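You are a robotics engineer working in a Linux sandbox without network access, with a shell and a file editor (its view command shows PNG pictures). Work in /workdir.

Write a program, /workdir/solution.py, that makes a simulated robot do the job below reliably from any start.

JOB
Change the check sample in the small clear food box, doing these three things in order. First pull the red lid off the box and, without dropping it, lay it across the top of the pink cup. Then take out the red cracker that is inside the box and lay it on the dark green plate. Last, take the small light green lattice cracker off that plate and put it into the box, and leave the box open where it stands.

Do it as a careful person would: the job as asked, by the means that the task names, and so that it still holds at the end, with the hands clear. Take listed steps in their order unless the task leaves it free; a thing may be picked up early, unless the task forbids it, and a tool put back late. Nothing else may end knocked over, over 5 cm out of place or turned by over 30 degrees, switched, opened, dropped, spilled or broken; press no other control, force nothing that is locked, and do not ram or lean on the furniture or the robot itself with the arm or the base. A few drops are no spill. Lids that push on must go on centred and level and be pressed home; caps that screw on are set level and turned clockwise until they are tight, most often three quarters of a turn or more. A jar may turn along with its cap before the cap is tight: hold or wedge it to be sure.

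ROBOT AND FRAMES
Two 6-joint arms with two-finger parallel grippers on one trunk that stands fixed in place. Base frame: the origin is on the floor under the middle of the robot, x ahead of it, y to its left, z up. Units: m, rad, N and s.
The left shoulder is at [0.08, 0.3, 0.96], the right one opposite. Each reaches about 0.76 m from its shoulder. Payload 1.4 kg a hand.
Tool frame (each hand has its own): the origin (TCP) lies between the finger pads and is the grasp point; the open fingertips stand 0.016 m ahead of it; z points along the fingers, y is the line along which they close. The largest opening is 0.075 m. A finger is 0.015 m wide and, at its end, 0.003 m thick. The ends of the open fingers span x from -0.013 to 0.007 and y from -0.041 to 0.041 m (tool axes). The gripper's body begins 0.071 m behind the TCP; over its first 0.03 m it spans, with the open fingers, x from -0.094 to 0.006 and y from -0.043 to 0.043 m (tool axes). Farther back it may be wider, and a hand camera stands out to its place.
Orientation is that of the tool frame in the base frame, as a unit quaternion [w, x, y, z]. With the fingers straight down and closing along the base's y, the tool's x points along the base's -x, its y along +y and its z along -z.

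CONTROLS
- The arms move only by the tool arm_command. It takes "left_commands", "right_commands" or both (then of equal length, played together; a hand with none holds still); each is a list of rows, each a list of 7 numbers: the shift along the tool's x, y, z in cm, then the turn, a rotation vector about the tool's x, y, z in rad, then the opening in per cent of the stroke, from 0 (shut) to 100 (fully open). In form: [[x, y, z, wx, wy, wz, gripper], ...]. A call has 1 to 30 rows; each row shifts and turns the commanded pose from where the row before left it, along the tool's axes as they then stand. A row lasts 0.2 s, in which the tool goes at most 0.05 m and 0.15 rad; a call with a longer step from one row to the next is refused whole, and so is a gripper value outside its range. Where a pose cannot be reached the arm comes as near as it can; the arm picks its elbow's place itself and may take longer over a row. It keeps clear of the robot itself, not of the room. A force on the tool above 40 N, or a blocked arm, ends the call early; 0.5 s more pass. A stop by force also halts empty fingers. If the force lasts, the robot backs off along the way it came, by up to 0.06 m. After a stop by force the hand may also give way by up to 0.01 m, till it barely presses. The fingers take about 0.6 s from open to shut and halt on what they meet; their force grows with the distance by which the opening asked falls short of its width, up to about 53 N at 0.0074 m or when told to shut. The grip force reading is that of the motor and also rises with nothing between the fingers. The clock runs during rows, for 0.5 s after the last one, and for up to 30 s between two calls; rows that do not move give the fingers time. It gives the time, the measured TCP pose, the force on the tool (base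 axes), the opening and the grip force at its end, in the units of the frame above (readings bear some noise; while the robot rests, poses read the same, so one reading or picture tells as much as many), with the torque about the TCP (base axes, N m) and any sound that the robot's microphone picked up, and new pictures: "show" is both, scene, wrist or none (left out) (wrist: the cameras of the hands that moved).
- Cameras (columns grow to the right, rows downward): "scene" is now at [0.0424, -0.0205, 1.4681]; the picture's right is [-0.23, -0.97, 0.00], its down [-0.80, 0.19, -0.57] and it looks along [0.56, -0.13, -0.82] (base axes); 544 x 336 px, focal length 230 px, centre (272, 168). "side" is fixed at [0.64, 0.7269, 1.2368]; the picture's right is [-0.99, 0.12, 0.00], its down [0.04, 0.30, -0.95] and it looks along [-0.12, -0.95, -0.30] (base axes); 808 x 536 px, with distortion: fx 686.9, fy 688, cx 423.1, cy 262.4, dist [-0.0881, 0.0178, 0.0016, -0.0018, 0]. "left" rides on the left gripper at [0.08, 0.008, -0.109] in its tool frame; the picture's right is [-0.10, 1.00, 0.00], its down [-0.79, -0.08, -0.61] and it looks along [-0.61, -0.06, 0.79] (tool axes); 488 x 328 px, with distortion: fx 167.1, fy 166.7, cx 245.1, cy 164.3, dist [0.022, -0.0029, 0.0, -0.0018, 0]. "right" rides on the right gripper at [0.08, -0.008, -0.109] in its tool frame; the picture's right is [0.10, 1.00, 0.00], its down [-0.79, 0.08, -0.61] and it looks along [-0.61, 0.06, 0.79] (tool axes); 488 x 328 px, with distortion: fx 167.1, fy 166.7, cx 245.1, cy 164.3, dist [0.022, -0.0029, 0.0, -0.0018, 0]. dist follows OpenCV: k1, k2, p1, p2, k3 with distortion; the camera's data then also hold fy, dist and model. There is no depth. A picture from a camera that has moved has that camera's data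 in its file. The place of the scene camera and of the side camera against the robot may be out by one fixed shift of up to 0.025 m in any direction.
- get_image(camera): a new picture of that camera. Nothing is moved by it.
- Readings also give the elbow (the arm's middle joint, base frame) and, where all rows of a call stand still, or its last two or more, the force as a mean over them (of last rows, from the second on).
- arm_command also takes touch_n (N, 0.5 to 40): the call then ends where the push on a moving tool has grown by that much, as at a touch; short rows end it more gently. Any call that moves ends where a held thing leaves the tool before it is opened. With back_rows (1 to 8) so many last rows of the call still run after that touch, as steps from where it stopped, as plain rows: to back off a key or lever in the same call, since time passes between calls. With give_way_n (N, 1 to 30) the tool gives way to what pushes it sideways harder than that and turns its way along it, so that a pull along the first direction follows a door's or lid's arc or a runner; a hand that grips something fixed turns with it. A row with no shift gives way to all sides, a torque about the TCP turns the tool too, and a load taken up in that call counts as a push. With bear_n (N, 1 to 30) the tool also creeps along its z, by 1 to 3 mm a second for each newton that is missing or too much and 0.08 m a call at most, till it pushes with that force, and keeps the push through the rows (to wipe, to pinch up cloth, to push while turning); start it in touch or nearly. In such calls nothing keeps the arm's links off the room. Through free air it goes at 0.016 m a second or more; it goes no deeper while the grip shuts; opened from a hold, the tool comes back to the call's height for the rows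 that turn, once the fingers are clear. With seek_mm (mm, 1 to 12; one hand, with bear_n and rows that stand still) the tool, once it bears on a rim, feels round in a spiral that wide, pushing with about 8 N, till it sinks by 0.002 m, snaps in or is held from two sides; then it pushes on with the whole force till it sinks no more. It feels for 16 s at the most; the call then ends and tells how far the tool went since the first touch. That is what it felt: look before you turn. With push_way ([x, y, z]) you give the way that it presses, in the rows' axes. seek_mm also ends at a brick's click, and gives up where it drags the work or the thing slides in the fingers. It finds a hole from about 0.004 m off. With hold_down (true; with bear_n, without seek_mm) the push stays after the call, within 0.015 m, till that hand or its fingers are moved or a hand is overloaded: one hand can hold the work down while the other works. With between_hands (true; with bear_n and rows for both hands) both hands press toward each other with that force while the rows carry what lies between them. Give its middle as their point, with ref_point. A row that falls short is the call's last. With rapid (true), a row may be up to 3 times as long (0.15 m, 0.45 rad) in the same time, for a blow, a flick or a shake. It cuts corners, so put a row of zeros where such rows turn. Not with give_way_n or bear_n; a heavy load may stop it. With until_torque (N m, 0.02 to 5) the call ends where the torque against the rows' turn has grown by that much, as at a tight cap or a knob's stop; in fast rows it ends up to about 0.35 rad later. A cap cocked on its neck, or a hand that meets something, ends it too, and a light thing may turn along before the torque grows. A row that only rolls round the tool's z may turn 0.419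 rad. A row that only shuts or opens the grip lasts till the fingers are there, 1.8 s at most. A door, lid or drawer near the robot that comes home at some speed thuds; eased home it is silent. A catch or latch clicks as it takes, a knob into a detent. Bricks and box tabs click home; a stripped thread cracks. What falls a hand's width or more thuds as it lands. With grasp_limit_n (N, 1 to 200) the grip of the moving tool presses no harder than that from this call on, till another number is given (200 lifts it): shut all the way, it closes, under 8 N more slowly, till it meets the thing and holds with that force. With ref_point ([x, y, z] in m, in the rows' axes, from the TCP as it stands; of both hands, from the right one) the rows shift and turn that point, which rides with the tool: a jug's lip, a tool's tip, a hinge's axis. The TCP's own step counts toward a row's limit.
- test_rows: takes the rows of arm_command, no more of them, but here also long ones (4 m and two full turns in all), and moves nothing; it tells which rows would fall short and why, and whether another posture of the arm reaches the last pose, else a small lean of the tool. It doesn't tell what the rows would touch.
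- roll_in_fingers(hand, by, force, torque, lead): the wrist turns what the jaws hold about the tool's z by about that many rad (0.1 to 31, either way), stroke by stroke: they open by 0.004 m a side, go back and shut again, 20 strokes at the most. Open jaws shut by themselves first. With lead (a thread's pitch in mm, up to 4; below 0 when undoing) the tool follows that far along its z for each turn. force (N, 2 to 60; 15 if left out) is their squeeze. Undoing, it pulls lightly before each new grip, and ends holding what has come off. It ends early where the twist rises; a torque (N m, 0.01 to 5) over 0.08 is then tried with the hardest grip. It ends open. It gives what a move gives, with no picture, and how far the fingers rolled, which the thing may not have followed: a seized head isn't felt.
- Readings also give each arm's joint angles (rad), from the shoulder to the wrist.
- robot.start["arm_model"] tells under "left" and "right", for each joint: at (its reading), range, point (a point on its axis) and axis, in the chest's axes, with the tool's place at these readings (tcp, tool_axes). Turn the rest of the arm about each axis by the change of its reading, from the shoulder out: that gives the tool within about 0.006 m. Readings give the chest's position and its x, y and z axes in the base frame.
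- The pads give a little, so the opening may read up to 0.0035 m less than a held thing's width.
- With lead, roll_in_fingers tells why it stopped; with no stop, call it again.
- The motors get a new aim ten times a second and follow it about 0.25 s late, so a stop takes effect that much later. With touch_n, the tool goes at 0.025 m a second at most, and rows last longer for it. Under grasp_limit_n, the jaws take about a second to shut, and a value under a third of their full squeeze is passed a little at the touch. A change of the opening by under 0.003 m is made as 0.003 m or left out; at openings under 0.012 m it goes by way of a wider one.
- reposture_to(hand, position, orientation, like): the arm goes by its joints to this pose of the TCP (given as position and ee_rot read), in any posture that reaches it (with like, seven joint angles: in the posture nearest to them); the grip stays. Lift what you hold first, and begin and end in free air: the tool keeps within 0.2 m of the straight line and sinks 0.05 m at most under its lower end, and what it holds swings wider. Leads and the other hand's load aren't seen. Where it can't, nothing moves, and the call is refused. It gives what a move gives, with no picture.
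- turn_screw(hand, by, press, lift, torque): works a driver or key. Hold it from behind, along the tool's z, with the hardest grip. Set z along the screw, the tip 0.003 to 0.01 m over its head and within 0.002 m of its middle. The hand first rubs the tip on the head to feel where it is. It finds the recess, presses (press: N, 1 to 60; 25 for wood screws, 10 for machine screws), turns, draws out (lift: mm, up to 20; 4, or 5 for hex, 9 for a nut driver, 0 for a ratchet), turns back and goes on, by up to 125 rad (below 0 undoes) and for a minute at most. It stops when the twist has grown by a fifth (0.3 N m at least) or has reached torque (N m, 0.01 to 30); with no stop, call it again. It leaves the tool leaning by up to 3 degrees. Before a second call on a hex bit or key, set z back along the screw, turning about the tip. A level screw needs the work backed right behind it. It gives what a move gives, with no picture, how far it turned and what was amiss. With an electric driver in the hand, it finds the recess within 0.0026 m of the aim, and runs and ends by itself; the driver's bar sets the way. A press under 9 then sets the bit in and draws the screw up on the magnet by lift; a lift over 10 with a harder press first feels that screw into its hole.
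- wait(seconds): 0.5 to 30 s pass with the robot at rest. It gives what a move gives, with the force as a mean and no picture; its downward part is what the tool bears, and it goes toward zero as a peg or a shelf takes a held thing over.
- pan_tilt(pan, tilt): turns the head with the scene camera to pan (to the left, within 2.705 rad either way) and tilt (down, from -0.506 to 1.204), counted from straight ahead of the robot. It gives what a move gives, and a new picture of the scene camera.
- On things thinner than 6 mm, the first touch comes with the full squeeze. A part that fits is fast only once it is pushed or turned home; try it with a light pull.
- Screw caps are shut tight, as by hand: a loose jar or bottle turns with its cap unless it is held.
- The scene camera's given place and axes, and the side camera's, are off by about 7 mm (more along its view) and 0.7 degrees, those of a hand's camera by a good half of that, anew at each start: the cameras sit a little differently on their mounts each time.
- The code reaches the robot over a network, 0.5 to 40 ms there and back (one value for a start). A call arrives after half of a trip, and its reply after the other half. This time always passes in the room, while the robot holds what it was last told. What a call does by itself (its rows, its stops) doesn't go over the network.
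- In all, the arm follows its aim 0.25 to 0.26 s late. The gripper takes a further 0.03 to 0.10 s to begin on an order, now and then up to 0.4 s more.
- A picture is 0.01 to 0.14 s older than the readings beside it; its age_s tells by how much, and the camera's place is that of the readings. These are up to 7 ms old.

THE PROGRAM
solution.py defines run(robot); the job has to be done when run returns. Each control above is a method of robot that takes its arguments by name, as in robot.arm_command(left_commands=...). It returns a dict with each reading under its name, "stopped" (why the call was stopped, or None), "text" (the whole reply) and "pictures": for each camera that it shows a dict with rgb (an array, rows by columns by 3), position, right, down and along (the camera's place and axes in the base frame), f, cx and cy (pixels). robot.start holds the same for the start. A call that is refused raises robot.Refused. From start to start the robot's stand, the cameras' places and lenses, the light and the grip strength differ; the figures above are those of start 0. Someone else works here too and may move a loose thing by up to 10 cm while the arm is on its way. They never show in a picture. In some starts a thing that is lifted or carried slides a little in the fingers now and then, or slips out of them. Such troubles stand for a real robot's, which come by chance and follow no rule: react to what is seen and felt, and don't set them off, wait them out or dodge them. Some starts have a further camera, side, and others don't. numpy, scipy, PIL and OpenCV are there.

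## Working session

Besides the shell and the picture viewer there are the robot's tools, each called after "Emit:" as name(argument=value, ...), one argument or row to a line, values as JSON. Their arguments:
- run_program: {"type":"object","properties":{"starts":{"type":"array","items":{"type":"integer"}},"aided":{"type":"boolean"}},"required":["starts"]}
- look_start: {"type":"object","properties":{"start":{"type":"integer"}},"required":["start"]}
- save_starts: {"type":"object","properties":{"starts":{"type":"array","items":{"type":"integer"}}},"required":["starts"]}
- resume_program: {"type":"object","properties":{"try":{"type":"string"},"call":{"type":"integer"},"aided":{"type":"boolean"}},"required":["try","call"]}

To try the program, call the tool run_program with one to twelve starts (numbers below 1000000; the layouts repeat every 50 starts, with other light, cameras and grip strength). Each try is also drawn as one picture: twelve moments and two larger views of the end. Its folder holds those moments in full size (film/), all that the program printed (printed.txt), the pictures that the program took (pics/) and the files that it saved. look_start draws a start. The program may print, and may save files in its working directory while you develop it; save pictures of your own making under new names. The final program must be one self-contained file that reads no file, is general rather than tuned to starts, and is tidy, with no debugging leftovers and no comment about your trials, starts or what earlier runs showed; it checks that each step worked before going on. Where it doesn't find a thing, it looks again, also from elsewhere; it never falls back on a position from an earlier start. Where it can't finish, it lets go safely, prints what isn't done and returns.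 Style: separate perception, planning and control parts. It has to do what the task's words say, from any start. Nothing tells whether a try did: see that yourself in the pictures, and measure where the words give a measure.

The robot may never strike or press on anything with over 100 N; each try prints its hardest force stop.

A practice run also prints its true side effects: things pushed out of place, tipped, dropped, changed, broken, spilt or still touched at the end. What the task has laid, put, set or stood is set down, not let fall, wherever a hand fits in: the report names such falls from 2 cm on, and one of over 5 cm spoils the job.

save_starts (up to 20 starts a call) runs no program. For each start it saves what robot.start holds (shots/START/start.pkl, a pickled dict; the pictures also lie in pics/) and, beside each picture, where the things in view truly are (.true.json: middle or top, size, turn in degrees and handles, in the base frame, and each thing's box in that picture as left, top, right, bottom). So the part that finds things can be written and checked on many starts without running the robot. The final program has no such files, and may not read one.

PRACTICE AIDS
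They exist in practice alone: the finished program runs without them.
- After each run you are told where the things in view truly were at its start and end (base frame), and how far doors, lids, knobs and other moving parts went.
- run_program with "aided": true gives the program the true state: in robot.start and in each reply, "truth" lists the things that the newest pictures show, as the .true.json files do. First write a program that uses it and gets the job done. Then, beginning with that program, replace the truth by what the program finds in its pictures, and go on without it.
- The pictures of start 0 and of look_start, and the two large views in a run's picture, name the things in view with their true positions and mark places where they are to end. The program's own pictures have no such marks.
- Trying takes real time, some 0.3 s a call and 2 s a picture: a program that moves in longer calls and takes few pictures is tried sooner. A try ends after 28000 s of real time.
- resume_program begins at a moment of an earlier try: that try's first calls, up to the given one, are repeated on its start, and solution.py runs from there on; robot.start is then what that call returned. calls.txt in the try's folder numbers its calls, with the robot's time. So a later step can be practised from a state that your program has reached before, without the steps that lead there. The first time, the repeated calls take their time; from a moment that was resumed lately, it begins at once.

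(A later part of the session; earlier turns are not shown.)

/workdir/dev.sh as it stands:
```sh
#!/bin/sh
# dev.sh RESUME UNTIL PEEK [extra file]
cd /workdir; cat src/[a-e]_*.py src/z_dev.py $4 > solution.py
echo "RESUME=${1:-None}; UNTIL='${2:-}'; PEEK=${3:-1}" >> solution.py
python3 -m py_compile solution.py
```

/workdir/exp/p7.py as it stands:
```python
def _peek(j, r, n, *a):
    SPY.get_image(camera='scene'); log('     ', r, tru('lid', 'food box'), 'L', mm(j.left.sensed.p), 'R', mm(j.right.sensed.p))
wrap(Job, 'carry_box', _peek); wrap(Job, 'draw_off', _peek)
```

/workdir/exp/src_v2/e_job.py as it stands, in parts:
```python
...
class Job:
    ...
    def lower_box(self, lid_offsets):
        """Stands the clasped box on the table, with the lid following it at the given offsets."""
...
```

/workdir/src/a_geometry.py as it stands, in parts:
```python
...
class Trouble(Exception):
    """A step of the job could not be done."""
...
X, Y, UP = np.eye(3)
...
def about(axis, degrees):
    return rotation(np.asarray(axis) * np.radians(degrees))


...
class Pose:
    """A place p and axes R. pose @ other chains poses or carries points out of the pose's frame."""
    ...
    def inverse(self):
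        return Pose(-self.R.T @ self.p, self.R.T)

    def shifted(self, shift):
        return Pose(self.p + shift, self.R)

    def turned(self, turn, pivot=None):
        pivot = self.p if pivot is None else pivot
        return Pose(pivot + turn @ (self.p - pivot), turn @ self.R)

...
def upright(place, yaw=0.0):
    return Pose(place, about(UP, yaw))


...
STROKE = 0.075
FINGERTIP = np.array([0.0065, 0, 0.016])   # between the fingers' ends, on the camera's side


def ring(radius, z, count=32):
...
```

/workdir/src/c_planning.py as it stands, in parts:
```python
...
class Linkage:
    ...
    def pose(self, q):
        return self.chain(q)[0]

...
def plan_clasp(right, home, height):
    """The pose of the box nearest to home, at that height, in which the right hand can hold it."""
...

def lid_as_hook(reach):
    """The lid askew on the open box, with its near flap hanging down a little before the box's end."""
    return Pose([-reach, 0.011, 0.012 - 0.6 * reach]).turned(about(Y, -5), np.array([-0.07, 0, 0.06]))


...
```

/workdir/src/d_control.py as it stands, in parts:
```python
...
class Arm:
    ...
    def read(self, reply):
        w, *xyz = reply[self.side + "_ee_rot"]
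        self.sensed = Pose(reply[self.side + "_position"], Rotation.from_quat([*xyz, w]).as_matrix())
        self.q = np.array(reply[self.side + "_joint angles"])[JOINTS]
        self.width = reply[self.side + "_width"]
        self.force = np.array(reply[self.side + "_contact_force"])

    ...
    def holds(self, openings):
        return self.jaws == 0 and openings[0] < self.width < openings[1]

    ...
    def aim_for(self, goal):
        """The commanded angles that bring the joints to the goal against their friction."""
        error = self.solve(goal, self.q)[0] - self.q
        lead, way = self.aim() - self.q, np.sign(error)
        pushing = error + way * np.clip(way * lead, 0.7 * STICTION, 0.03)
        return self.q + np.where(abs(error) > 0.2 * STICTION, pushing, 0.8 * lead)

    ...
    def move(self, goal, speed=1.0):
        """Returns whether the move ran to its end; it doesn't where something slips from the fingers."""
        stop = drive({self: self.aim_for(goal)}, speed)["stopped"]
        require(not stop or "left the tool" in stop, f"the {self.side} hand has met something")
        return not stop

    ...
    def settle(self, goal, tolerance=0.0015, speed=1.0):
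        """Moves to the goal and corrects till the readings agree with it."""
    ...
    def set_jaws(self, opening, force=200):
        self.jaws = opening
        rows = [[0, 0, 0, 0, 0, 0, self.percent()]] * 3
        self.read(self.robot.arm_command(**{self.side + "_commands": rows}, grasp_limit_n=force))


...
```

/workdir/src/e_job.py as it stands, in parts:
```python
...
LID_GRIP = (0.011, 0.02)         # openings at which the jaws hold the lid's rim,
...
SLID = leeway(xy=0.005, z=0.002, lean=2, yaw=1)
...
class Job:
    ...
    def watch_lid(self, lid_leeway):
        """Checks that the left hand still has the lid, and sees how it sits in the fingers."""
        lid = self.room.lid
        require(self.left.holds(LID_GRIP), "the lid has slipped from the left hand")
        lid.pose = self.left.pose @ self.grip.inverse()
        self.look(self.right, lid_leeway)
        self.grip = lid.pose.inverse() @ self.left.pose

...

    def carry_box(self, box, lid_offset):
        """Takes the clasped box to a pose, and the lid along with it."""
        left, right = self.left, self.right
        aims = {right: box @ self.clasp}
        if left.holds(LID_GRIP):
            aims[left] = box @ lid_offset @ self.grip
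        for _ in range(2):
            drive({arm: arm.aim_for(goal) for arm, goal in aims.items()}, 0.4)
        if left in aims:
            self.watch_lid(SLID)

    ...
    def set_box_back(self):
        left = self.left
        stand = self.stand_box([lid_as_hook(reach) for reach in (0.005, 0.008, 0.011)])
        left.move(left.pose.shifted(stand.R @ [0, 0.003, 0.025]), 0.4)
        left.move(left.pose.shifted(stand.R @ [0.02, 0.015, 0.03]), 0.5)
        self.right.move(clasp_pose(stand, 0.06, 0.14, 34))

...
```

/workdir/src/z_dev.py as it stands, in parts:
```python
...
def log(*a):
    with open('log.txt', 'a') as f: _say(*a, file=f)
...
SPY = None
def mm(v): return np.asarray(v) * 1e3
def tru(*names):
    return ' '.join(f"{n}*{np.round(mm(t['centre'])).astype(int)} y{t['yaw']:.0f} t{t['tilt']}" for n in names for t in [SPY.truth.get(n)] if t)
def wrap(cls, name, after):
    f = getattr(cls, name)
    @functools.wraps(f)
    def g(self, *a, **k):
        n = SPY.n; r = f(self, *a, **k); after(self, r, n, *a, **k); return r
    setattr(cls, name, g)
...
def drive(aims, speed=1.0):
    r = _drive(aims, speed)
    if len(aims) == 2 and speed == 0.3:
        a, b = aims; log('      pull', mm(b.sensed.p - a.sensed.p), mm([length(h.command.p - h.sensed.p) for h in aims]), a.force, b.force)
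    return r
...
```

Emit:
run_program(
  starts=[1,8,10,11,12,13],
  aided=true,
)

```text
start 1: the program ran to its end; ended at 81 s after 80 calls; force stops 0; side effects: food box/cap is still touched; picture: runs/053_start1/film.png
truly, at the start (base frame, m): food box middle [0.45, 0.13, 0.83], turned 0.0 degrees; cracker middle [0.45, 0.13, 0.812], turned -90.0 degrees; side plate middle [0.46, -0.08, 0.81], turned -90.0 degrees; cracker middle [0.46, -0.08, 0.814], turned -90.0 degrees; lid middle [0.45, 0.13, 0.859], turned 0.0 degrees; marker pen middle [0.58, -0.251, 0.808], turned -90.0 degrees; marker cap middle [0.632, -0.251, 0.809], turned -90.0 degrees; top left chest drawer middle [0.504, 0.294, 0.644], slid to 0.0 (shut 0.0, open 0.343); dial middle [0.66, -0.2, 0.848], turned to 0.0 degrees (shut 0.0, open 355.0); kitchen timer middle [0.66, -0.2, 0.817], turned -90.0 degrees; plastic cup middle [0.61, 0.05, 0.85], turned -90.0 degrees; top right chest drawer middle [0.504, -0.094, 0.644], slid to 0.0 (shut 0.0, open 0.343); tumbler middle [0.73, 0.43, 0.846], turned -90.0 degrees
truly, at the end (base frame, m): food box middle [0.449, 0.127, 0.83], turned -6.0 degrees; cracker middle [0.449, 0.125, 0.812], turned -96.0 degrees; side plate middle [0.46, -0.08, 0.81], turned -90.0 degrees; cracker middle [0.46, -0.08, 0.814], turned -90.0 degrees; lid middle [0.471, 0.154, 0.927], turned -7.0 degrees; plastic cup middle [0.61, 0.05, 0.85], turned -90.0 degrees; top left chest drawer middle [0.504, 0.294, 0.644], slid to 0.0 (shut 0.0, open 0.343); tumbler middle [0.73, 0.43, 0.846], turned -90.0 degrees; top right chest drawer middle [0.504, -0.094, 0.644], slid to 0.0 (shut 0.0, open 0.343)
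truly, parts that move: top left chest drawer slides from 0 (shut) to 343 (open) mm: 0 at the start, 0 to 0 on the way, 0 at the end; dial turns from 0 (shut) to 355 (open) degrees: 0 at the start, 0 to 0 on the way, 0 at the end; top right chest drawer slides from 0 (shut) to 343 (open) mm: 0 at the start, 0 to 0 on the way, 0 at the end; middle left chest drawer slides from 0 (shut) to 343 (open) mm: 0 at the start, 0 to 0 on the way, 0 at the end

start 8: the program ran to its end; ended at 88 s after 86 calls; force stops 0; side effects: food box/cap is still touched; picture: runs/053_start8/film.png
truly, at the start (base frame, m): food box middle [0.5, 0.08, 0.83], turned 0.0 degrees; cracker middle [0.5, 0.08, 0.812], turned -90.0 degrees; side plate middle [0.51, -0.13, 0.81], turned -90.0 degrees; cracker middle [0.51, -0.13, 0.814], turned -90.0 degrees; marker pen middle [0.63, -0.301, 0.808], turned -90.0 degrees; lid middle [0.5, 0.08, 0.859], turned 0.0 degrees; top left chest drawer middle [0.554, 0.244, 0.644], slid to 0.0 (shut 0.0, open 0.343); marker cap middle [0.682, -0.301, 0.809], turned -90.0 degrees; dial middle [0.71, -0.25, 0.848], turned to 0.0 degrees (shut 0.0, open 355.0); kitchen timer middle [0.71, -0.25, 0.817], turned -90.0 degrees; top right chest drawer middle [0.554, -0.144, 0.644], slid to 0.0 (shut 0.0, open 0.343); tumbler middle [0.78, 0.38, 0.846], turned -90.0 degrees; plastic cup middle [0.66, 0.0, 0.85], turned -90.0 degrees; dish cloth middle [0.582, 0.688, 0.801], its own corners [[0.478, 0.797, 0.801], [0.472, 0.59, 0.801], [0.681, 0.583, 0.801], [0.686, 0.79, 0.802]], 100% lying open
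truly, at the end (base frame, m): food box middle [0.499, 0.075, 0.83], turned -14.0 degrees; cracker middle [0.5, 0.073, 0.812], turned -105.0 degrees; side plate middle [0.51, -0.13, 0.81], turned -90.0 degrees; cracker middle [0.51, -0.13, 0.814], turned -90.0 degrees; lid middle [0.525, 0.105, 0.937], turned -15.0 degrees; plastic cup middle [0.66, 0.0, 0.85], turned -90.0 degrees; top left chest drawer middle [0.554, 0.244, 0.644], slid to 0.0 (shut 0.0, open 0.343); tumbler middle [0.78, 0.38, 0.846], turned -90.0 degrees; top right chest drawer middle [0.554, -0.144, 0.644], slid to 0.0 (shut 0.0, open 0.343)
truly, parts that move: top left chest drawer slides from 0 (shut) to 343 (open) mm: 0 at the start, 0 to 0 on the way, 0 at the end; dial turns from 0 (shut) to 355 (open) degrees: 0 at the start, 0 to 0 on the way, 0 at the end; top right chest drawer slides from 0 (shut) to 343 (open) mm: 0 at the start, 0 to 0 on the way, 0 at the end; middle left chest drawer slides from 0 (shut) to 343 (open) mm: 0 at the start, 0 to 0 on the way, 0 at the end

start 10: the program ran to its end; ended at 81 s after 78 calls; force stops 0; side effects: food box/cap is still touched; picture: runs/053_start10/film.png
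truly, at the start (base frame, m): food box middle [0.45, 0.03, 0.83], turned 0.0 degrees; cracker middle [0.45, 0.03, 0.812], turned -90.0 degrees; side plate middle [0.46, -0.18, 0.81], turned -90.0 degrees; cracker middle [0.46, -0.18, 0.814], turned -90.0 degrees; marker pen middle [0.58, -0.351, 0.808], turned -90.0 degrees; marker cap middle [0.632, -0.351, 0.809], turned -90.0 degrees; dial middle [0.66, -0.3, 0.848], turned to 0.0 degrees (shut 0.0, open 355.0); kitchen timer middle [0.66, -0.3, 0.817], turned -90.0 degrees; lid middle [0.45, 0.03, 0.859], turned 0.0 degrees; top right chest drawer middle [0.504, -0.194, 0.644], slid to 0.0 (shut 0.0, open 0.343); top left chest drawer middle [0.504, 0.194, 0.644], slid to 0.0 (shut 0.0, open 0.343); plastic cup middle [0.61, -0.05, 0.85], turned -90.0 degrees; tumbler middle [0.73, 0.33, 0.846], turned -90.0 degrees; dish cloth middle [0.532, 0.638, 0.801], its own corners [[0.428, 0.747, 0.801], [0.422, 0.54, 0.801], [0.631, 0.533, 0.801], [0.636, 0.74, 0.802]], 100% lying open
truly, at the end (base frame, m): food box middle [0.444, 0.034, 0.83], turned -9.0 degrees; cracker middle [0.446, 0.033, 0.812], turned -99.0 degrees; side plate middle [0.46, -0.18, 0.81], turned -90.0 degrees; cracker middle [0.46, -0.18, 0.814], turned -90.0 degrees; lid middle [0.467, 0.052, 0.924], turned -11.0 degrees; plastic cup middle [0.61, -0.05, 0.85], turned -90.0 degrees; top left chest drawer middle [0.504, 0.194, 0.644], slid to 0.0 (shut 0.0, open 0.343); tumbler middle [0.73, 0.33, 0.846], turned -90.0 degrees; top right chest drawer middle [0.504, -0.194, 0.644], slid to 0.0 (shut 0.0, open 0.343)
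truly, parts that move: dial turns from 0 (shut) to 355 (open) degrees: 0 at the start, 0 to 0 on the way, 0 at the end; top right chest drawer slides from 0 (shut) to 343 (open) mm: 0 at the start, 0 to 0 on the way, 0 at the end; top left chest drawer slides from 0 (shut) to 343 (open) mm: 0 at the start, 0 to 0 on the way, 0 at the end; middle left chest drawer slides from 0 (shut) to 343 (open) mm: 0 at the start, 0 to 0 on the way, 0 at the end

start 11: the program ran to its end; ended at 107 s after 105 calls; force stops 0; side effects: food box/cap is still touched; picture: runs/053_start11/film.png
truly, at the start (base frame, m): food box middle [0.45, 0.08, 0.83], turned 0.0 degrees; cracker middle [0.45, 0.08, 0.812], turned -90.0 degrees; side plate middle [0.46, -0.13, 0.81], turned -90.0 degrees; cracker middle [0.46, -0.13, 0.814], turned -90.0 degrees; marker pen middle [0.58, -0.301, 0.808], turned -90.0 degrees; lid middle [0.45, 0.08, 0.859], turned 0.0 degrees; marker cap middle [0.632, -0.301, 0.809], turned -90.0 degrees; dial middle [0.66, -0.25, 0.848], turned to 0.0 degrees (shut 0.0, open 355.0); top left chest drawer middle [0.504, 0.244, 0.644], slid to 0.0 (shut 0.0, open 0.343); kitchen timer middle [0.66, -0.25, 0.817], turned -90.0 degrees; top right chest drawer middle [0.504, -0.144, 0.644], slid to 0.0 (shut 0.0, open 0.343); tumbler middle [0.73, 0.38, 0.846], turned -90.0 degrees; plastic cup middle [0.61, 0.0, 0.85], turned -90.0 degrees; dish cloth middle [0.532, 0.688, 0.801], its own corners [[0.428, 0.797, 0.801], [0.422, 0.59, 0.801], [0.631, 0.583, 0.801], [0.636, 0.79, 0.802]], 100% lying open
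truly, at the end (base frame, m): food box middle [0.443, 0.079, 0.83], turned -5.0 degrees; cracker middle [0.446, 0.077, 0.812], turned -94.0 degrees; side plate middle [0.46, -0.13, 0.81], turned -90.0 degrees; cracker middle [0.46, -0.13, 0.814], turned -90.0 degrees; lid middle [0.467, 0.106, 0.925], turned -7.0 degrees; plastic cup middle [0.61, 0.0, 0.85], turned -90.0 degrees; top left chest drawer middle [0.504, 0.244, 0.644], slid to 0.0 (shut 0.0, open 0.343); tumbler middle [0.73, 0.38, 0.846], turned -90.0 degrees; top right chest drawer middle [0.504, -0.144, 0.644], slid to 0.0 (shut 0.0, open 0.343)
truly, parts that move: dial turns from 0 (shut) to 355 (open) degrees: 0 at the start, 0 to 0 on the way, 0 at the end; top left chest drawer slides from 0 (shut) to 343 (open) mm: 0 at the start, 0 to 0 on the way, 0 at the end; top right chest drawer slides from 0 (shut) to 343 (open) mm: 0 at the start, 0 to 0 on the way, 0 at the end; middle left chest drawer slides from 0 (shut) to 343 (open) mm: 0 at the start, 0 to 0 on the way, 0 at the end

start 12: the program ran to its end; ended at 90 s after 88 calls; force stops 0; side effects: food box/cap is still touched; picture: runs/053_start12/film.png
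truly, at the start (base frame, m): food box middle [0.5, 0.03, 0.83], turned 0.0 degrees; cracker middle [0.5, 0.03, 0.812], turned -90.0 degrees; side plate middle [0.51, -0.18, 0.81], turned -90.0 degrees; cracker middle [0.51, -0.18, 0.814], turned -90.0 degrees; marker pen middle [0.63, -0.351, 0.808], turned -90.0 degrees; lid middle [0.5, 0.03, 0.859], turned 0.0 degrees; marker cap middle [0.682, -0.351, 0.809], turned -90.0 degrees; top left chest drawer middle [0.554, 0.194, 0.644], slid to 0.0 (shut 0.0, open 0.343); top right chest drawer middle [0.554, -0.194, 0.644], slid to 0.0 (shut 0.0, open 0.343); dial middle [0.71, -0.3, 0.848], turned to 0.0 degrees (shut 0.0, open 355.0); kitchen timer middle [0.71, -0.3, 0.817], turned -90.0 degrees; plastic cup middle [0.66, -0.05, 0.85], turned -90.0 degrees; tumbler middle [0.78, 0.33, 0.846], turned -90.0 degrees; dish cloth middle [0.582, 0.638, 0.801], its own corners [[0.478, 0.747, 0.801], [0.472, 0.54, 0.801], [0.681, 0.533, 0.801], [0.686, 0.74, 0.802]], 100% lying open
truly, at the end (base frame, m): food box middle [0.496, 0.023, 0.83], turned -18.0 degrees; cracker middle [0.494, 0.018, 0.812], turned -108.0 degrees; side plate middle [0.51, -0.18, 0.81], turned -90.0 degrees; cracker middle [0.51, -0.18, 0.814], turned -90.0 degrees; lid middle [0.523, 0.052, 0.926], turned -16.0 degrees; plastic cup middle [0.66, -0.05, 0.85], turned -90.0 degrees; top left chest drawer middle [0.554, 0.194, 0.644], slid to 0.0 (shut 0.0, open 0.343); tumbler middle [0.78, 0.33, 0.846], turned -90.0 degrees; top right chest drawer middle [0.554, -0.194, 0.644], slid to 0.0 (shut 0.0, open 0.343)
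truly, parts that move: top left chest drawer slides from 0 (shut) to 343 (open) mm: 0 at the start, 0 to 0 on the way, 0 at the end; top right chest drawer slides from 0 (shut) to 343 (open) mm: 0 at the start, 0 to 0 on the way, 0 at the end; dial turns from 0 (shut) to 355 (open) degrees: 0 at the start, 0 to 0 on the way, 0 at the end; middle left chest drawer slides from 0 (shut) to 343 (open) mm: 0 at the start, 0 to 0 on the way, 0 at the end

start 13: the program ran to its end; ended at 115 s after 116 calls; force stops 0; side effects: food box is still touched; food box/cap is still touched; picture: runs/053_start13/film.png
truly, at the start (base frame, m): food box middle [0.45, 0.13, 0.83], turned 0.0 degrees; side plate middle [0.46, -0.08, 0.81], turned -90.0 degrees; cracker middle [0.46, -0.08, 0.814], turned -90.0 degrees; lid middle [0.45, 0.13, 0.859], turned 0.0 degrees; marker pen middle [0.58, -0.251, 0.808], turned -90.0 degrees; marker cap middle [0.632, -0.251, 0.809], turned -90.0 degrees; top left chest drawer middle [0.504, 0.294, 0.644], slid to 0.0 (shut 0.0, open 0.343); dial middle [0.66, -0.2, 0.848], turned to 0.0 degrees (shut 0.0, open 355.0); kitchen timer middle [0.66, -0.2, 0.817], turned -90.0 degrees; plastic cup middle [0.61, 0.05, 0.85], turned -90.0 degrees; top right chest drawer middle [0.504, -0.094, 0.644], slid to 0.0 (shut 0.0, open 0.343); tumbler middle [0.73, 0.43, 0.846], turned -90.0 degrees
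truly, at the end (base frame, m): food box middle [0.431, 0.13, 0.831], turned -8.0 degrees; cracker middle [0.433, 0.111, 0.813], turned -98.0 degrees; side plate middle [0.46, -0.08, 0.81], turned -90.0 degrees; cracker middle [0.46, -0.08, 0.814], turned -90.0 degrees; lid middle [0.422, 0.136, 0.873], turned -14.0 degrees; plastic cup middle [0.61, 0.05, 0.85], turned -90.0 degrees; top left chest drawer middle [0.504, 0.294, 0.644], slid to 0.0 (shut 0.0, open 0.343); top right chest drawer middle [0.504, -0.094, 0.644], slid to 0.0 (shut 0.0, open 0.343); tumbler middle [0.73, 0.43, 0.846], turned -90.0 degrees; marker pen middle [0.58, -0.251, 0.808], turned -90.0 degrees; kitchen timer middle [0.66, -0.2, 0.817], turned -90.0 degrees; dial middle [0.66, -0.2, 0.848], turned to 0.0 degrees (shut 0.0, open 355.0); middle left chest drawer middle [0.504, 0.294, 0.419], slid to 0.0 (shut 0.0, open 0.343)
truly, parts that move: top left chest drawer slides from 0 (shut) to 343 (open) mm: 0 at the start, 0 to 0 on the way, 0 at the end; dial turns from 0 (shut) to 355 (open) degrees: 0 at the start, 0 to 0 on the way, 0 at the end; top right chest drawer slides from 0 (shut) to 343 (open) mm: 0 at the start, 0 to 0 on the way, 0 at the end; middle left chest drawer slides from 0 (shut) to 343 (open) mm: 0 at the start, 0 to 0 on the way, 0 at the end
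TROUBLE the box sticks in the right hand
```

```bash
cd /workdir && for s in 1 8 10 11 12 13; do echo "--- $s"; sed -n '/== pull_lid/,$p' runs/053_start$s/log.txt | grep -v "look r\|^==" | cut -c1-175| sed 's/ cup \[[^]]*\]//; s/ red\*.*//'; done
```

```text
--- 1
      pull [-22.7 -66.1 -59. ] [16.2 42.4] [ 0.8 -2.  -5.4] [1.2 4.5 3.8]
      pull [-23.5 -66.4 -60.2] [20.2 57.4] [-0.2 -1.9 -7.5] [0.4 1.4 6. ]
      pull [-24.1 -66.8 -61.5] [24.9 71.5] [ -0.4  -2.7 -11.1] [-1.5 -4.9  9.8]
   ![54] heard: pop
      pull [-24.7 -67.8 -65. ] [29.6 83.3] [  0.5  -2.6 -11.9] [0.8 3.2 9.6]
    lid*[453 130 888] y-8 t3 food box*[455 130 856] y-8 t3
    lid*[455 145 896] y-8 t3 food box*[453 128 855] y-7 t1
      None lid*[456 143 883] y-6 t4 food box*[457 129 838] y-5 t1 L [423.2 208.3 883.8] R [402.3 128.5 815. ]
      None lid*[453 141 883] y-7 t5 food box*[457 128 838] y-7 t1 L [421.8 206.6 881.9] R [402.9 129.3 812.9]
[72] jaws r 0.075
[74] jaws r 0.0691
      True lid*[448 138 875] y-8 t4 food box*[449 127 830] y-6 t0 L [421.8 206.6 881.9] R [349.7 132.8 860.5]
    lid*[471 154 927] y-7 t3 food box*[449 127 830] y-6 t0
end call 80 t 81.4
--- 8
      pull [-29.7 -49.  -56.1] [21.9 48.8] [-2.6 -0.9 -6.6] [-3.  -7.5  6.8]
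      pull [-29.7 -49.6 -57.4] [27.  65.5] [-1.4 -0.3 -6.9] [-0.4 -4.6  8.5]
      pull [-30.4 -49.2 -58.4] [35.4 79.3] [ -0.5  -1.3 -12. ] [-2.9 -6.9  9.6]
      pull [-30.4 -49.5 -59.3] [41.6 95.2] [ -2.   -1.9 -13.1] [ 0.5  0.  12. ]
   stopped = stopped in row 3 (right hand): the arm was blocked; the commanded pose is now the measured one
   ![57] heard: pop
   ![57] stopped in row 3 (right hand): the arm was blocked; the commanded pose is now the measured one
      pull [-28.5 -47.8 -54. ] [0. 0.] [ 0.5 -0.4 -1.4] [0.2 0.8 0.3]
    lid*[504  83 884] y-15 t3 food box*[505  83 853] y-15 t2
    lid*[508  96 894] y-16 t3 food box*[503  80 848] y-14 t1
      None lid*[504  95 883] y-14 t5 food box*[509  83 838] y-13 t3 L [478.1 157.6 882.9] R [455.9  95.3 818.6]
      None lid*[504  94 883] y-15 t5 food box*[509  83 838] y-13 t2 L [479.9 157.3 880.8] R [455.8  95.2 817.2]
[75] jaws r 0.0749
[77] jaws r 0.0742
[78] jaws r 0.0749
[80] jaws r 0.0689
      True lid*[501  90 877] y-16 t6 food box*[499  75 830] y-14 t0 L [479.9 157.3 880.8] R [403.6 105.4 868.3]
    lid*[525 105 937] y-15 t4 food box*[499  75 830] y-14 t0
end call 86 t 88.5
--- 10
      pull [-34.3 -40.7 -53.6] [15.5 39.7] [-2.  -0.4 -5.9] [-0.1  1.6  6.2]
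      pull [-35.2 -41.  -55.4] [22.6 50.7] [-0.1 -0.8 -8.5] [2.1 1.8 7.1]
      pull [-35.3 -40.9 -56.7] [27.5 64.4] [-2.2 -1.3 -8.8] [1.5 1.  8.3]
      pull [-35.1 -40.9 -57.8] [32.3 78.6] [-2.4 -1.3 -9.3] [1.  0.1 9.8]
   ![49] heard: pop
      pull [-37.2 -42.3 -61.4] [38.8 87.7] [ -0.5  -3.1 -15.8] [ 0.4 -0.4 12.3]
    lid*[452  26 887] y-14 t2 food box*[452  26 855] y-14 t1
    lid*[455  42 899] y-14 t2 food box*[451  25 856] y-13 t1
      None lid*[459  41 885] y-10 t4 food box*[460  29 840] y-10 t1 L [421.2 100.8 889.5] R [394.   46.4 828. ]
      None lid*[455  42 882] y-10 t5 food box*[460  29 839] y-11 t1 L [417.1 100.8 885.7] R [395.5  46.5 824.4]
[67] jaws r 0.0749
[69] jaws r 0.0738
[70] jaws r 0.0749
[72] jaws r 0.0689
      True lid*[438  35 874] y-13 t5 food box*[443  34 830] y-9 t0 L [417.1 100.8 885.7] R [342.5  53.8 874. ]
    lid*[467  52 924] y-11 t3 food box*[444  34 830] y-9 t0
end call 78 t 80.5
--- 11
      pull [-25.4 -45.1 -48.7] [15.5 51. ] [-2.9 -1.3 -5.9] [0.8 2.4 6.5]
      pull [-26.1 -45.4 -50.4] [21.5 64. ] [-1.4 -2.6 -8.1] [0.3 0.7 7.7]
   ![60] heard: pop
      pull [-27.1 -45.8 -54.3] [25.8 76.4] [-4.1 -1.1 -8.1] [-0.2 -1.   9.7]
    lid*[456  80 888] y-8 t2 food box*[456  80 856] y-8 t2
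    lid*[457  96 897] y-8 t2 food box*[454  77 856] y-7 t1
      None lid*[455  90 886] y-6 t5 food box*[456  80 840] y-5 t1 L [416.3 144.4 891.2] R [394.1  89.8 831.1]
      None lid*[451  91 879] y-5 t4 food box*[456  78 835] y-7 t1 L [411.  144.1 885.1] R [396.5  88.4 825.5]
[78] jaws r 0.0751
[80] jaws r 0.0742
[81] jaws r 0.0751
[83] jaws r 0.0742
[84] jaws r 0.0742
      False lid*[424  83 877] y-11 t4 food box*[423  75 832] y-8 t2 L [411.  144.1 885.1] R [360.   89.2 826.9]
      None lid*[448  93 884] y-5 t6 food box*[461  82 839] y-6 t2 L [408.4 146.8 891.4] R [401.5  90.8 833.1]
      None lid*[450  91 877] y-6 t5 food box*[462  78 833] y-7 t3 L [411.4 145.2 883. ] R [401.3  89.3 826.2]
[94] jaws r 0.0751
[96] jaws r 0.0742
[97] jaws r 0.0751
[99] jaws r 0.0691
      True lid*[443  86 875] y-8 t4 food box*[442  79 830] y-5 t0 L [411.4 145.2 883. ] R [348.6  92.1 878.8]
    lid*[467 106 925] y-7 t5 food box*[443  79 830] y-5 t0
end call 105 t 107.3
--- 12
      pull [-47.6 -48.8 -51.6] [24.8 45.6] [-0.9 -0.9 -7.3] [-1.9 -3.2  6.2]
      pull [-48.4 -48.6 -52.4] [32.1 60.4] [-1.7 -1.4 -9.9] [ 1.2 -1.1  8.1]
      pull [-48.1 -49.7 -53.7] [38.9 75. ] [-5.4 -2.8 -9.7] [2.2 2.4 9.5]
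   ![59] heard: pop
      pull [-48.7 -50.4 -57.1] [47.1 86.3] [ -2.   -2.3 -12.8] [ 0.9  1.3 10.9]
    lid*[498  31 887] y-21 t2 food box*[499  31 856] y-20 t2
    lid*[503  46 897] y-21 t1 food box*[498  30 858] y-20 t1
      None lid*[503  43 886] y-16 t5 food box*[507  29 842] y-15 t1 L [501.  102.  879.8] R [460.2  38.  819.6]
      None lid*[504  42 881] y-16 t4 food box*[506  27 837] y-16 t0 L [502.  101.7 874.2] R [459.2  37.7 815. ]
[77] jaws r 0.0749
[79] jaws r 0.0739
[80] jaws r 0.0749
[82] jaws r 0.0691
      True lid*[499  37 878] y-17 t6 food box*[496  23 830] y-18 t0 L [502.  101.7 874.2] R [410.1  49.7 873.9]
    lid*[523  52 926] y-16 t3 food box*[496  23 830] y-18 t0
end call 88 t 89.5
--- 13
      pull [-28.7 -46.4 -48.2] [15.9 47.2] [-1.9 -1.4 -0.8] [1.7 3.2 3.6]
      pull [-29.4 -46.6 -49.9] [21.1 61.5] [-1.3 -1.9 -8.6] [-0.4 -2.1  8. ]
      pull [-29.6 -46.8 -51.2] [25.  77.5] [ -1.3  -3.7 -10. ] [2.3 4.2 6.4]
   ![53] heard: pop
      pull [-29.6 -47.  -55. ] [29.2 90.9] [-2.7 -2.5 -9.3] [ 0.7  4.4 10. ]
    lid*[449 131 886] y-7 t1 food box*[449 130 854] y-7 t1
    lid*[451 146 893] y-6 t6 food box*[448 127 849] y-6 t2
      None lid*[457 144 879] y-8 t5 food box*[457 132 838] y-7 t1 L [426.6 203.2 883.6] R [398.5 145.4 825.7]
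      None lid*[455 144 876] y-7 t2 food box*[456 132 838] y-8 t2 L [424.1 203.6 875.9] R [398.5 145.8 823. ]
[77] jaws r 0.075
[79] jaws r 0.0743
[80] jaws r 0.075
[82] jaws r 0.0743
[83] jaws r 0.0743
      False lid*[428 136 874] y-13 t2 food box*[426 127 832] y-9 t1 L [424.1 203.6 875.9] R [364.  146.  823.9]
      None lid*[449 144 881] y-8 t3 food box*[460 132 837] y-7 t2 L [420.  204.3 881.3] R [401.3 145.2 831. ]
      None lid*[450 144 874] y-8 t4 food box*[460 132 832] y-7 t1 L [421.4 205.7 873. ] R [401.4 145.2 823.3]
[93] jaws r 0.075
[95] jaws r 0.0743
[96] jaws r 0.075
[98] jaws r 0.0743
[99] jaws r 0.0743
      False lid*[424 137 874] y-14 t4 food box*[432 130 832] y-8 t1 L [421.4 205.7 873. ] R [368.8 147.8 824.9]
      None lid*[448 144 881] y-8 t4 food box*[459 131 834] y-7 t3 L [419.1 205.7 880. ] R [399.8 143.6 829.5]
      None lid*[447 145 874] y-8 t4 food box*[460 133 831] y-6 t1 L [418.1 205.5 871.7] R [400.4 146.2 823. ]
[109] jaws r 0.075
[111] jaws r 0.0743
[112] jaws r 0.0752
[114] jaws r 0.0745
[115] jaws r 0.0745
      False lid*[422 136 873] y-14 t5 food box*[431 130 831] y-8 t1 L [418.1 205.5 871.7] R [366.8 146.8 823.9]
PRINT TROUBLE the box sticks in the right hand
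end call 116 t 115.2
```

```bash
cd /workdir && python3 - <<'EOF'
def sub(f, a, b):
    s = open(f).read(); assert s.count(a) == 1, (f, a, s.count(a)); open(f, 'w').write(s.replace(a, b))
e='src/e_job.py'; c='src/c_planning.py'
s=open(e).read()
i=s.index('    def carry_box'); j=s.index('        left.move(left.pose.shifted(stand.R @ [0, 0.003, 0.025])')
s=s[:i]+'''    def lower_box(self, lid_offset):
        """Takes the clasped box down at its home till the fingers touch the table; returns where it will stand."""
        left, right = self.left, self.right
        stand = plan_clasp(right, self.home, 0) @ Pose([0.004, 0, 0])
        for height in (0.018, 0.002):
            aims = {right: stand.shifted(height * UP) @ self.clasp}
            if left.holds(LID_GRIP):
                aims[left] = stand.shifted(max(height, 0.007) * UP) @ lid_offset @ self.grip
            for _ in range(2):
                drive({arm: arm.aim_for(goal) for arm, goal in aims.items()}, 0.4)
            if left in aims:
                self.watch_lid(SLID)
        box = right.pose @ self.clasp.inverse()
        return upright(np.r_[box.p[:2], (right.pose @ FINGERTIP_HEEL)[2]], box.yaw)

    def draw_off(self, stand):
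        """Draws the open right hand back. Returns whether the box, which tends to stick in it, stayed."""
        right, held = self.right, self.right.pose
        for back in (0.028, 0.042, 0.056):
            right.move(held.shifted(stand.R @ [-back, 0, 0]), 0.3)
            right.set_jaws(0.069)
            free = right.width < 0.0705
            right.set_jaws(STROKE)
            if free:
                right.move(held.shifted(stand.R @ [-0.06, 0, 0.06]), 0.5)
                return True
        return False

    def stand_box(self, lid_offsets):
        """Stands the clasped box at its home. The lid's flap holds it back while the right hand lets go."""
        left, right = self.left, self.right
        for offset in lid_offsets:
            stand = self.lower_box(offset)
            right.set_jaws(STROKE)
            for _ in range(2 * left.holds(LID_GRIP)):
                left.settle(stand @ offset @ self.grip, 0.001, 0.4)
                self.watch_lid(SLID)
            if self.draw_off(stand):
                self.clasp = None
                self.room.box.pose = upright(np.r_[(stand @ [-0.006, 0, 0])[:2], self.room.table], stand.yaw)
                return self.room.box.pose
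            right.set_jaws(0)
        raise Trouble("the box sticks in the right hand")

    def set_box_back(self):
        left = self.left
        stand = self.stand_box([lid_as_hook(*hook) for hook in ((0.005, 0.014), (0.008, 0.012), (0.008, 0.017))])
'''+s[j:]
open(e,'w').write(s)
sub(c, '''def lid_as_hook(reach):
    """The lid askew on the open box, with its near flap hanging down a little before the box's end."""
    return Pose([-reach, 0.011, 0.012 - 0.6 * reach]).turned(about(Y, -5), np.array([-0.07, 0, 0.06]))
''', '''def lid_as_hook(reach, height):
    """The lid askew and just over the open box, with its near flap hanging down before the box's end."""
    return Pose([-reach, 0.011, height]) @ Pose().turned(about(Y, -7), np.array([-0.07, 0, 0.05]))
''')
sub('src/a_geometry.py', '''on the camera's side
''', '''on the camera's side
FINGERTIP_HEEL = np.array([-0.006, 0, 0.014])   # and on the other side
''')
open('exp/p7.py','w').write('''def _peek(j, r, n, *a):
    SPY.get_image(camera='scene'); log('     ', mm(r.p) if isinstance(r, Pose) else r, tru('lid', 'food box'), 'R', mm(j.right.sensed.p))
wrap(Job, 'lower_box', _peek); wrap(Job, 'draw_off', _peek)
''')
EOF
./dev.sh "('053_start13','set_box_back')" lay_lid 1 exp/p7.py; grep "== set_box" runs/053_start1[13]/log.txt
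```

```text
runs/053_start11/log.txt:== set_box_back call 69 t 71.1
runs/053_start13/log.txt:== set_box_back call 68 t 70.9
```

```bash
cd /workdir && ./dev.sh None "" 1 exp/p7.py; cat > tools/brief.sh <<'EOF'
#!/bin/sh
# brief.sh RUN : one short block per start
for d in /workdir/runs/$1_start*; do echo "--- $(basename $d)"; grep -h "PRINT\|stopped =\|^end\|  True \|  False " $d/log.txt | cut -c1-150; done
EOF
chmod +x tools/brief.sh
```

```text
(no output)
```

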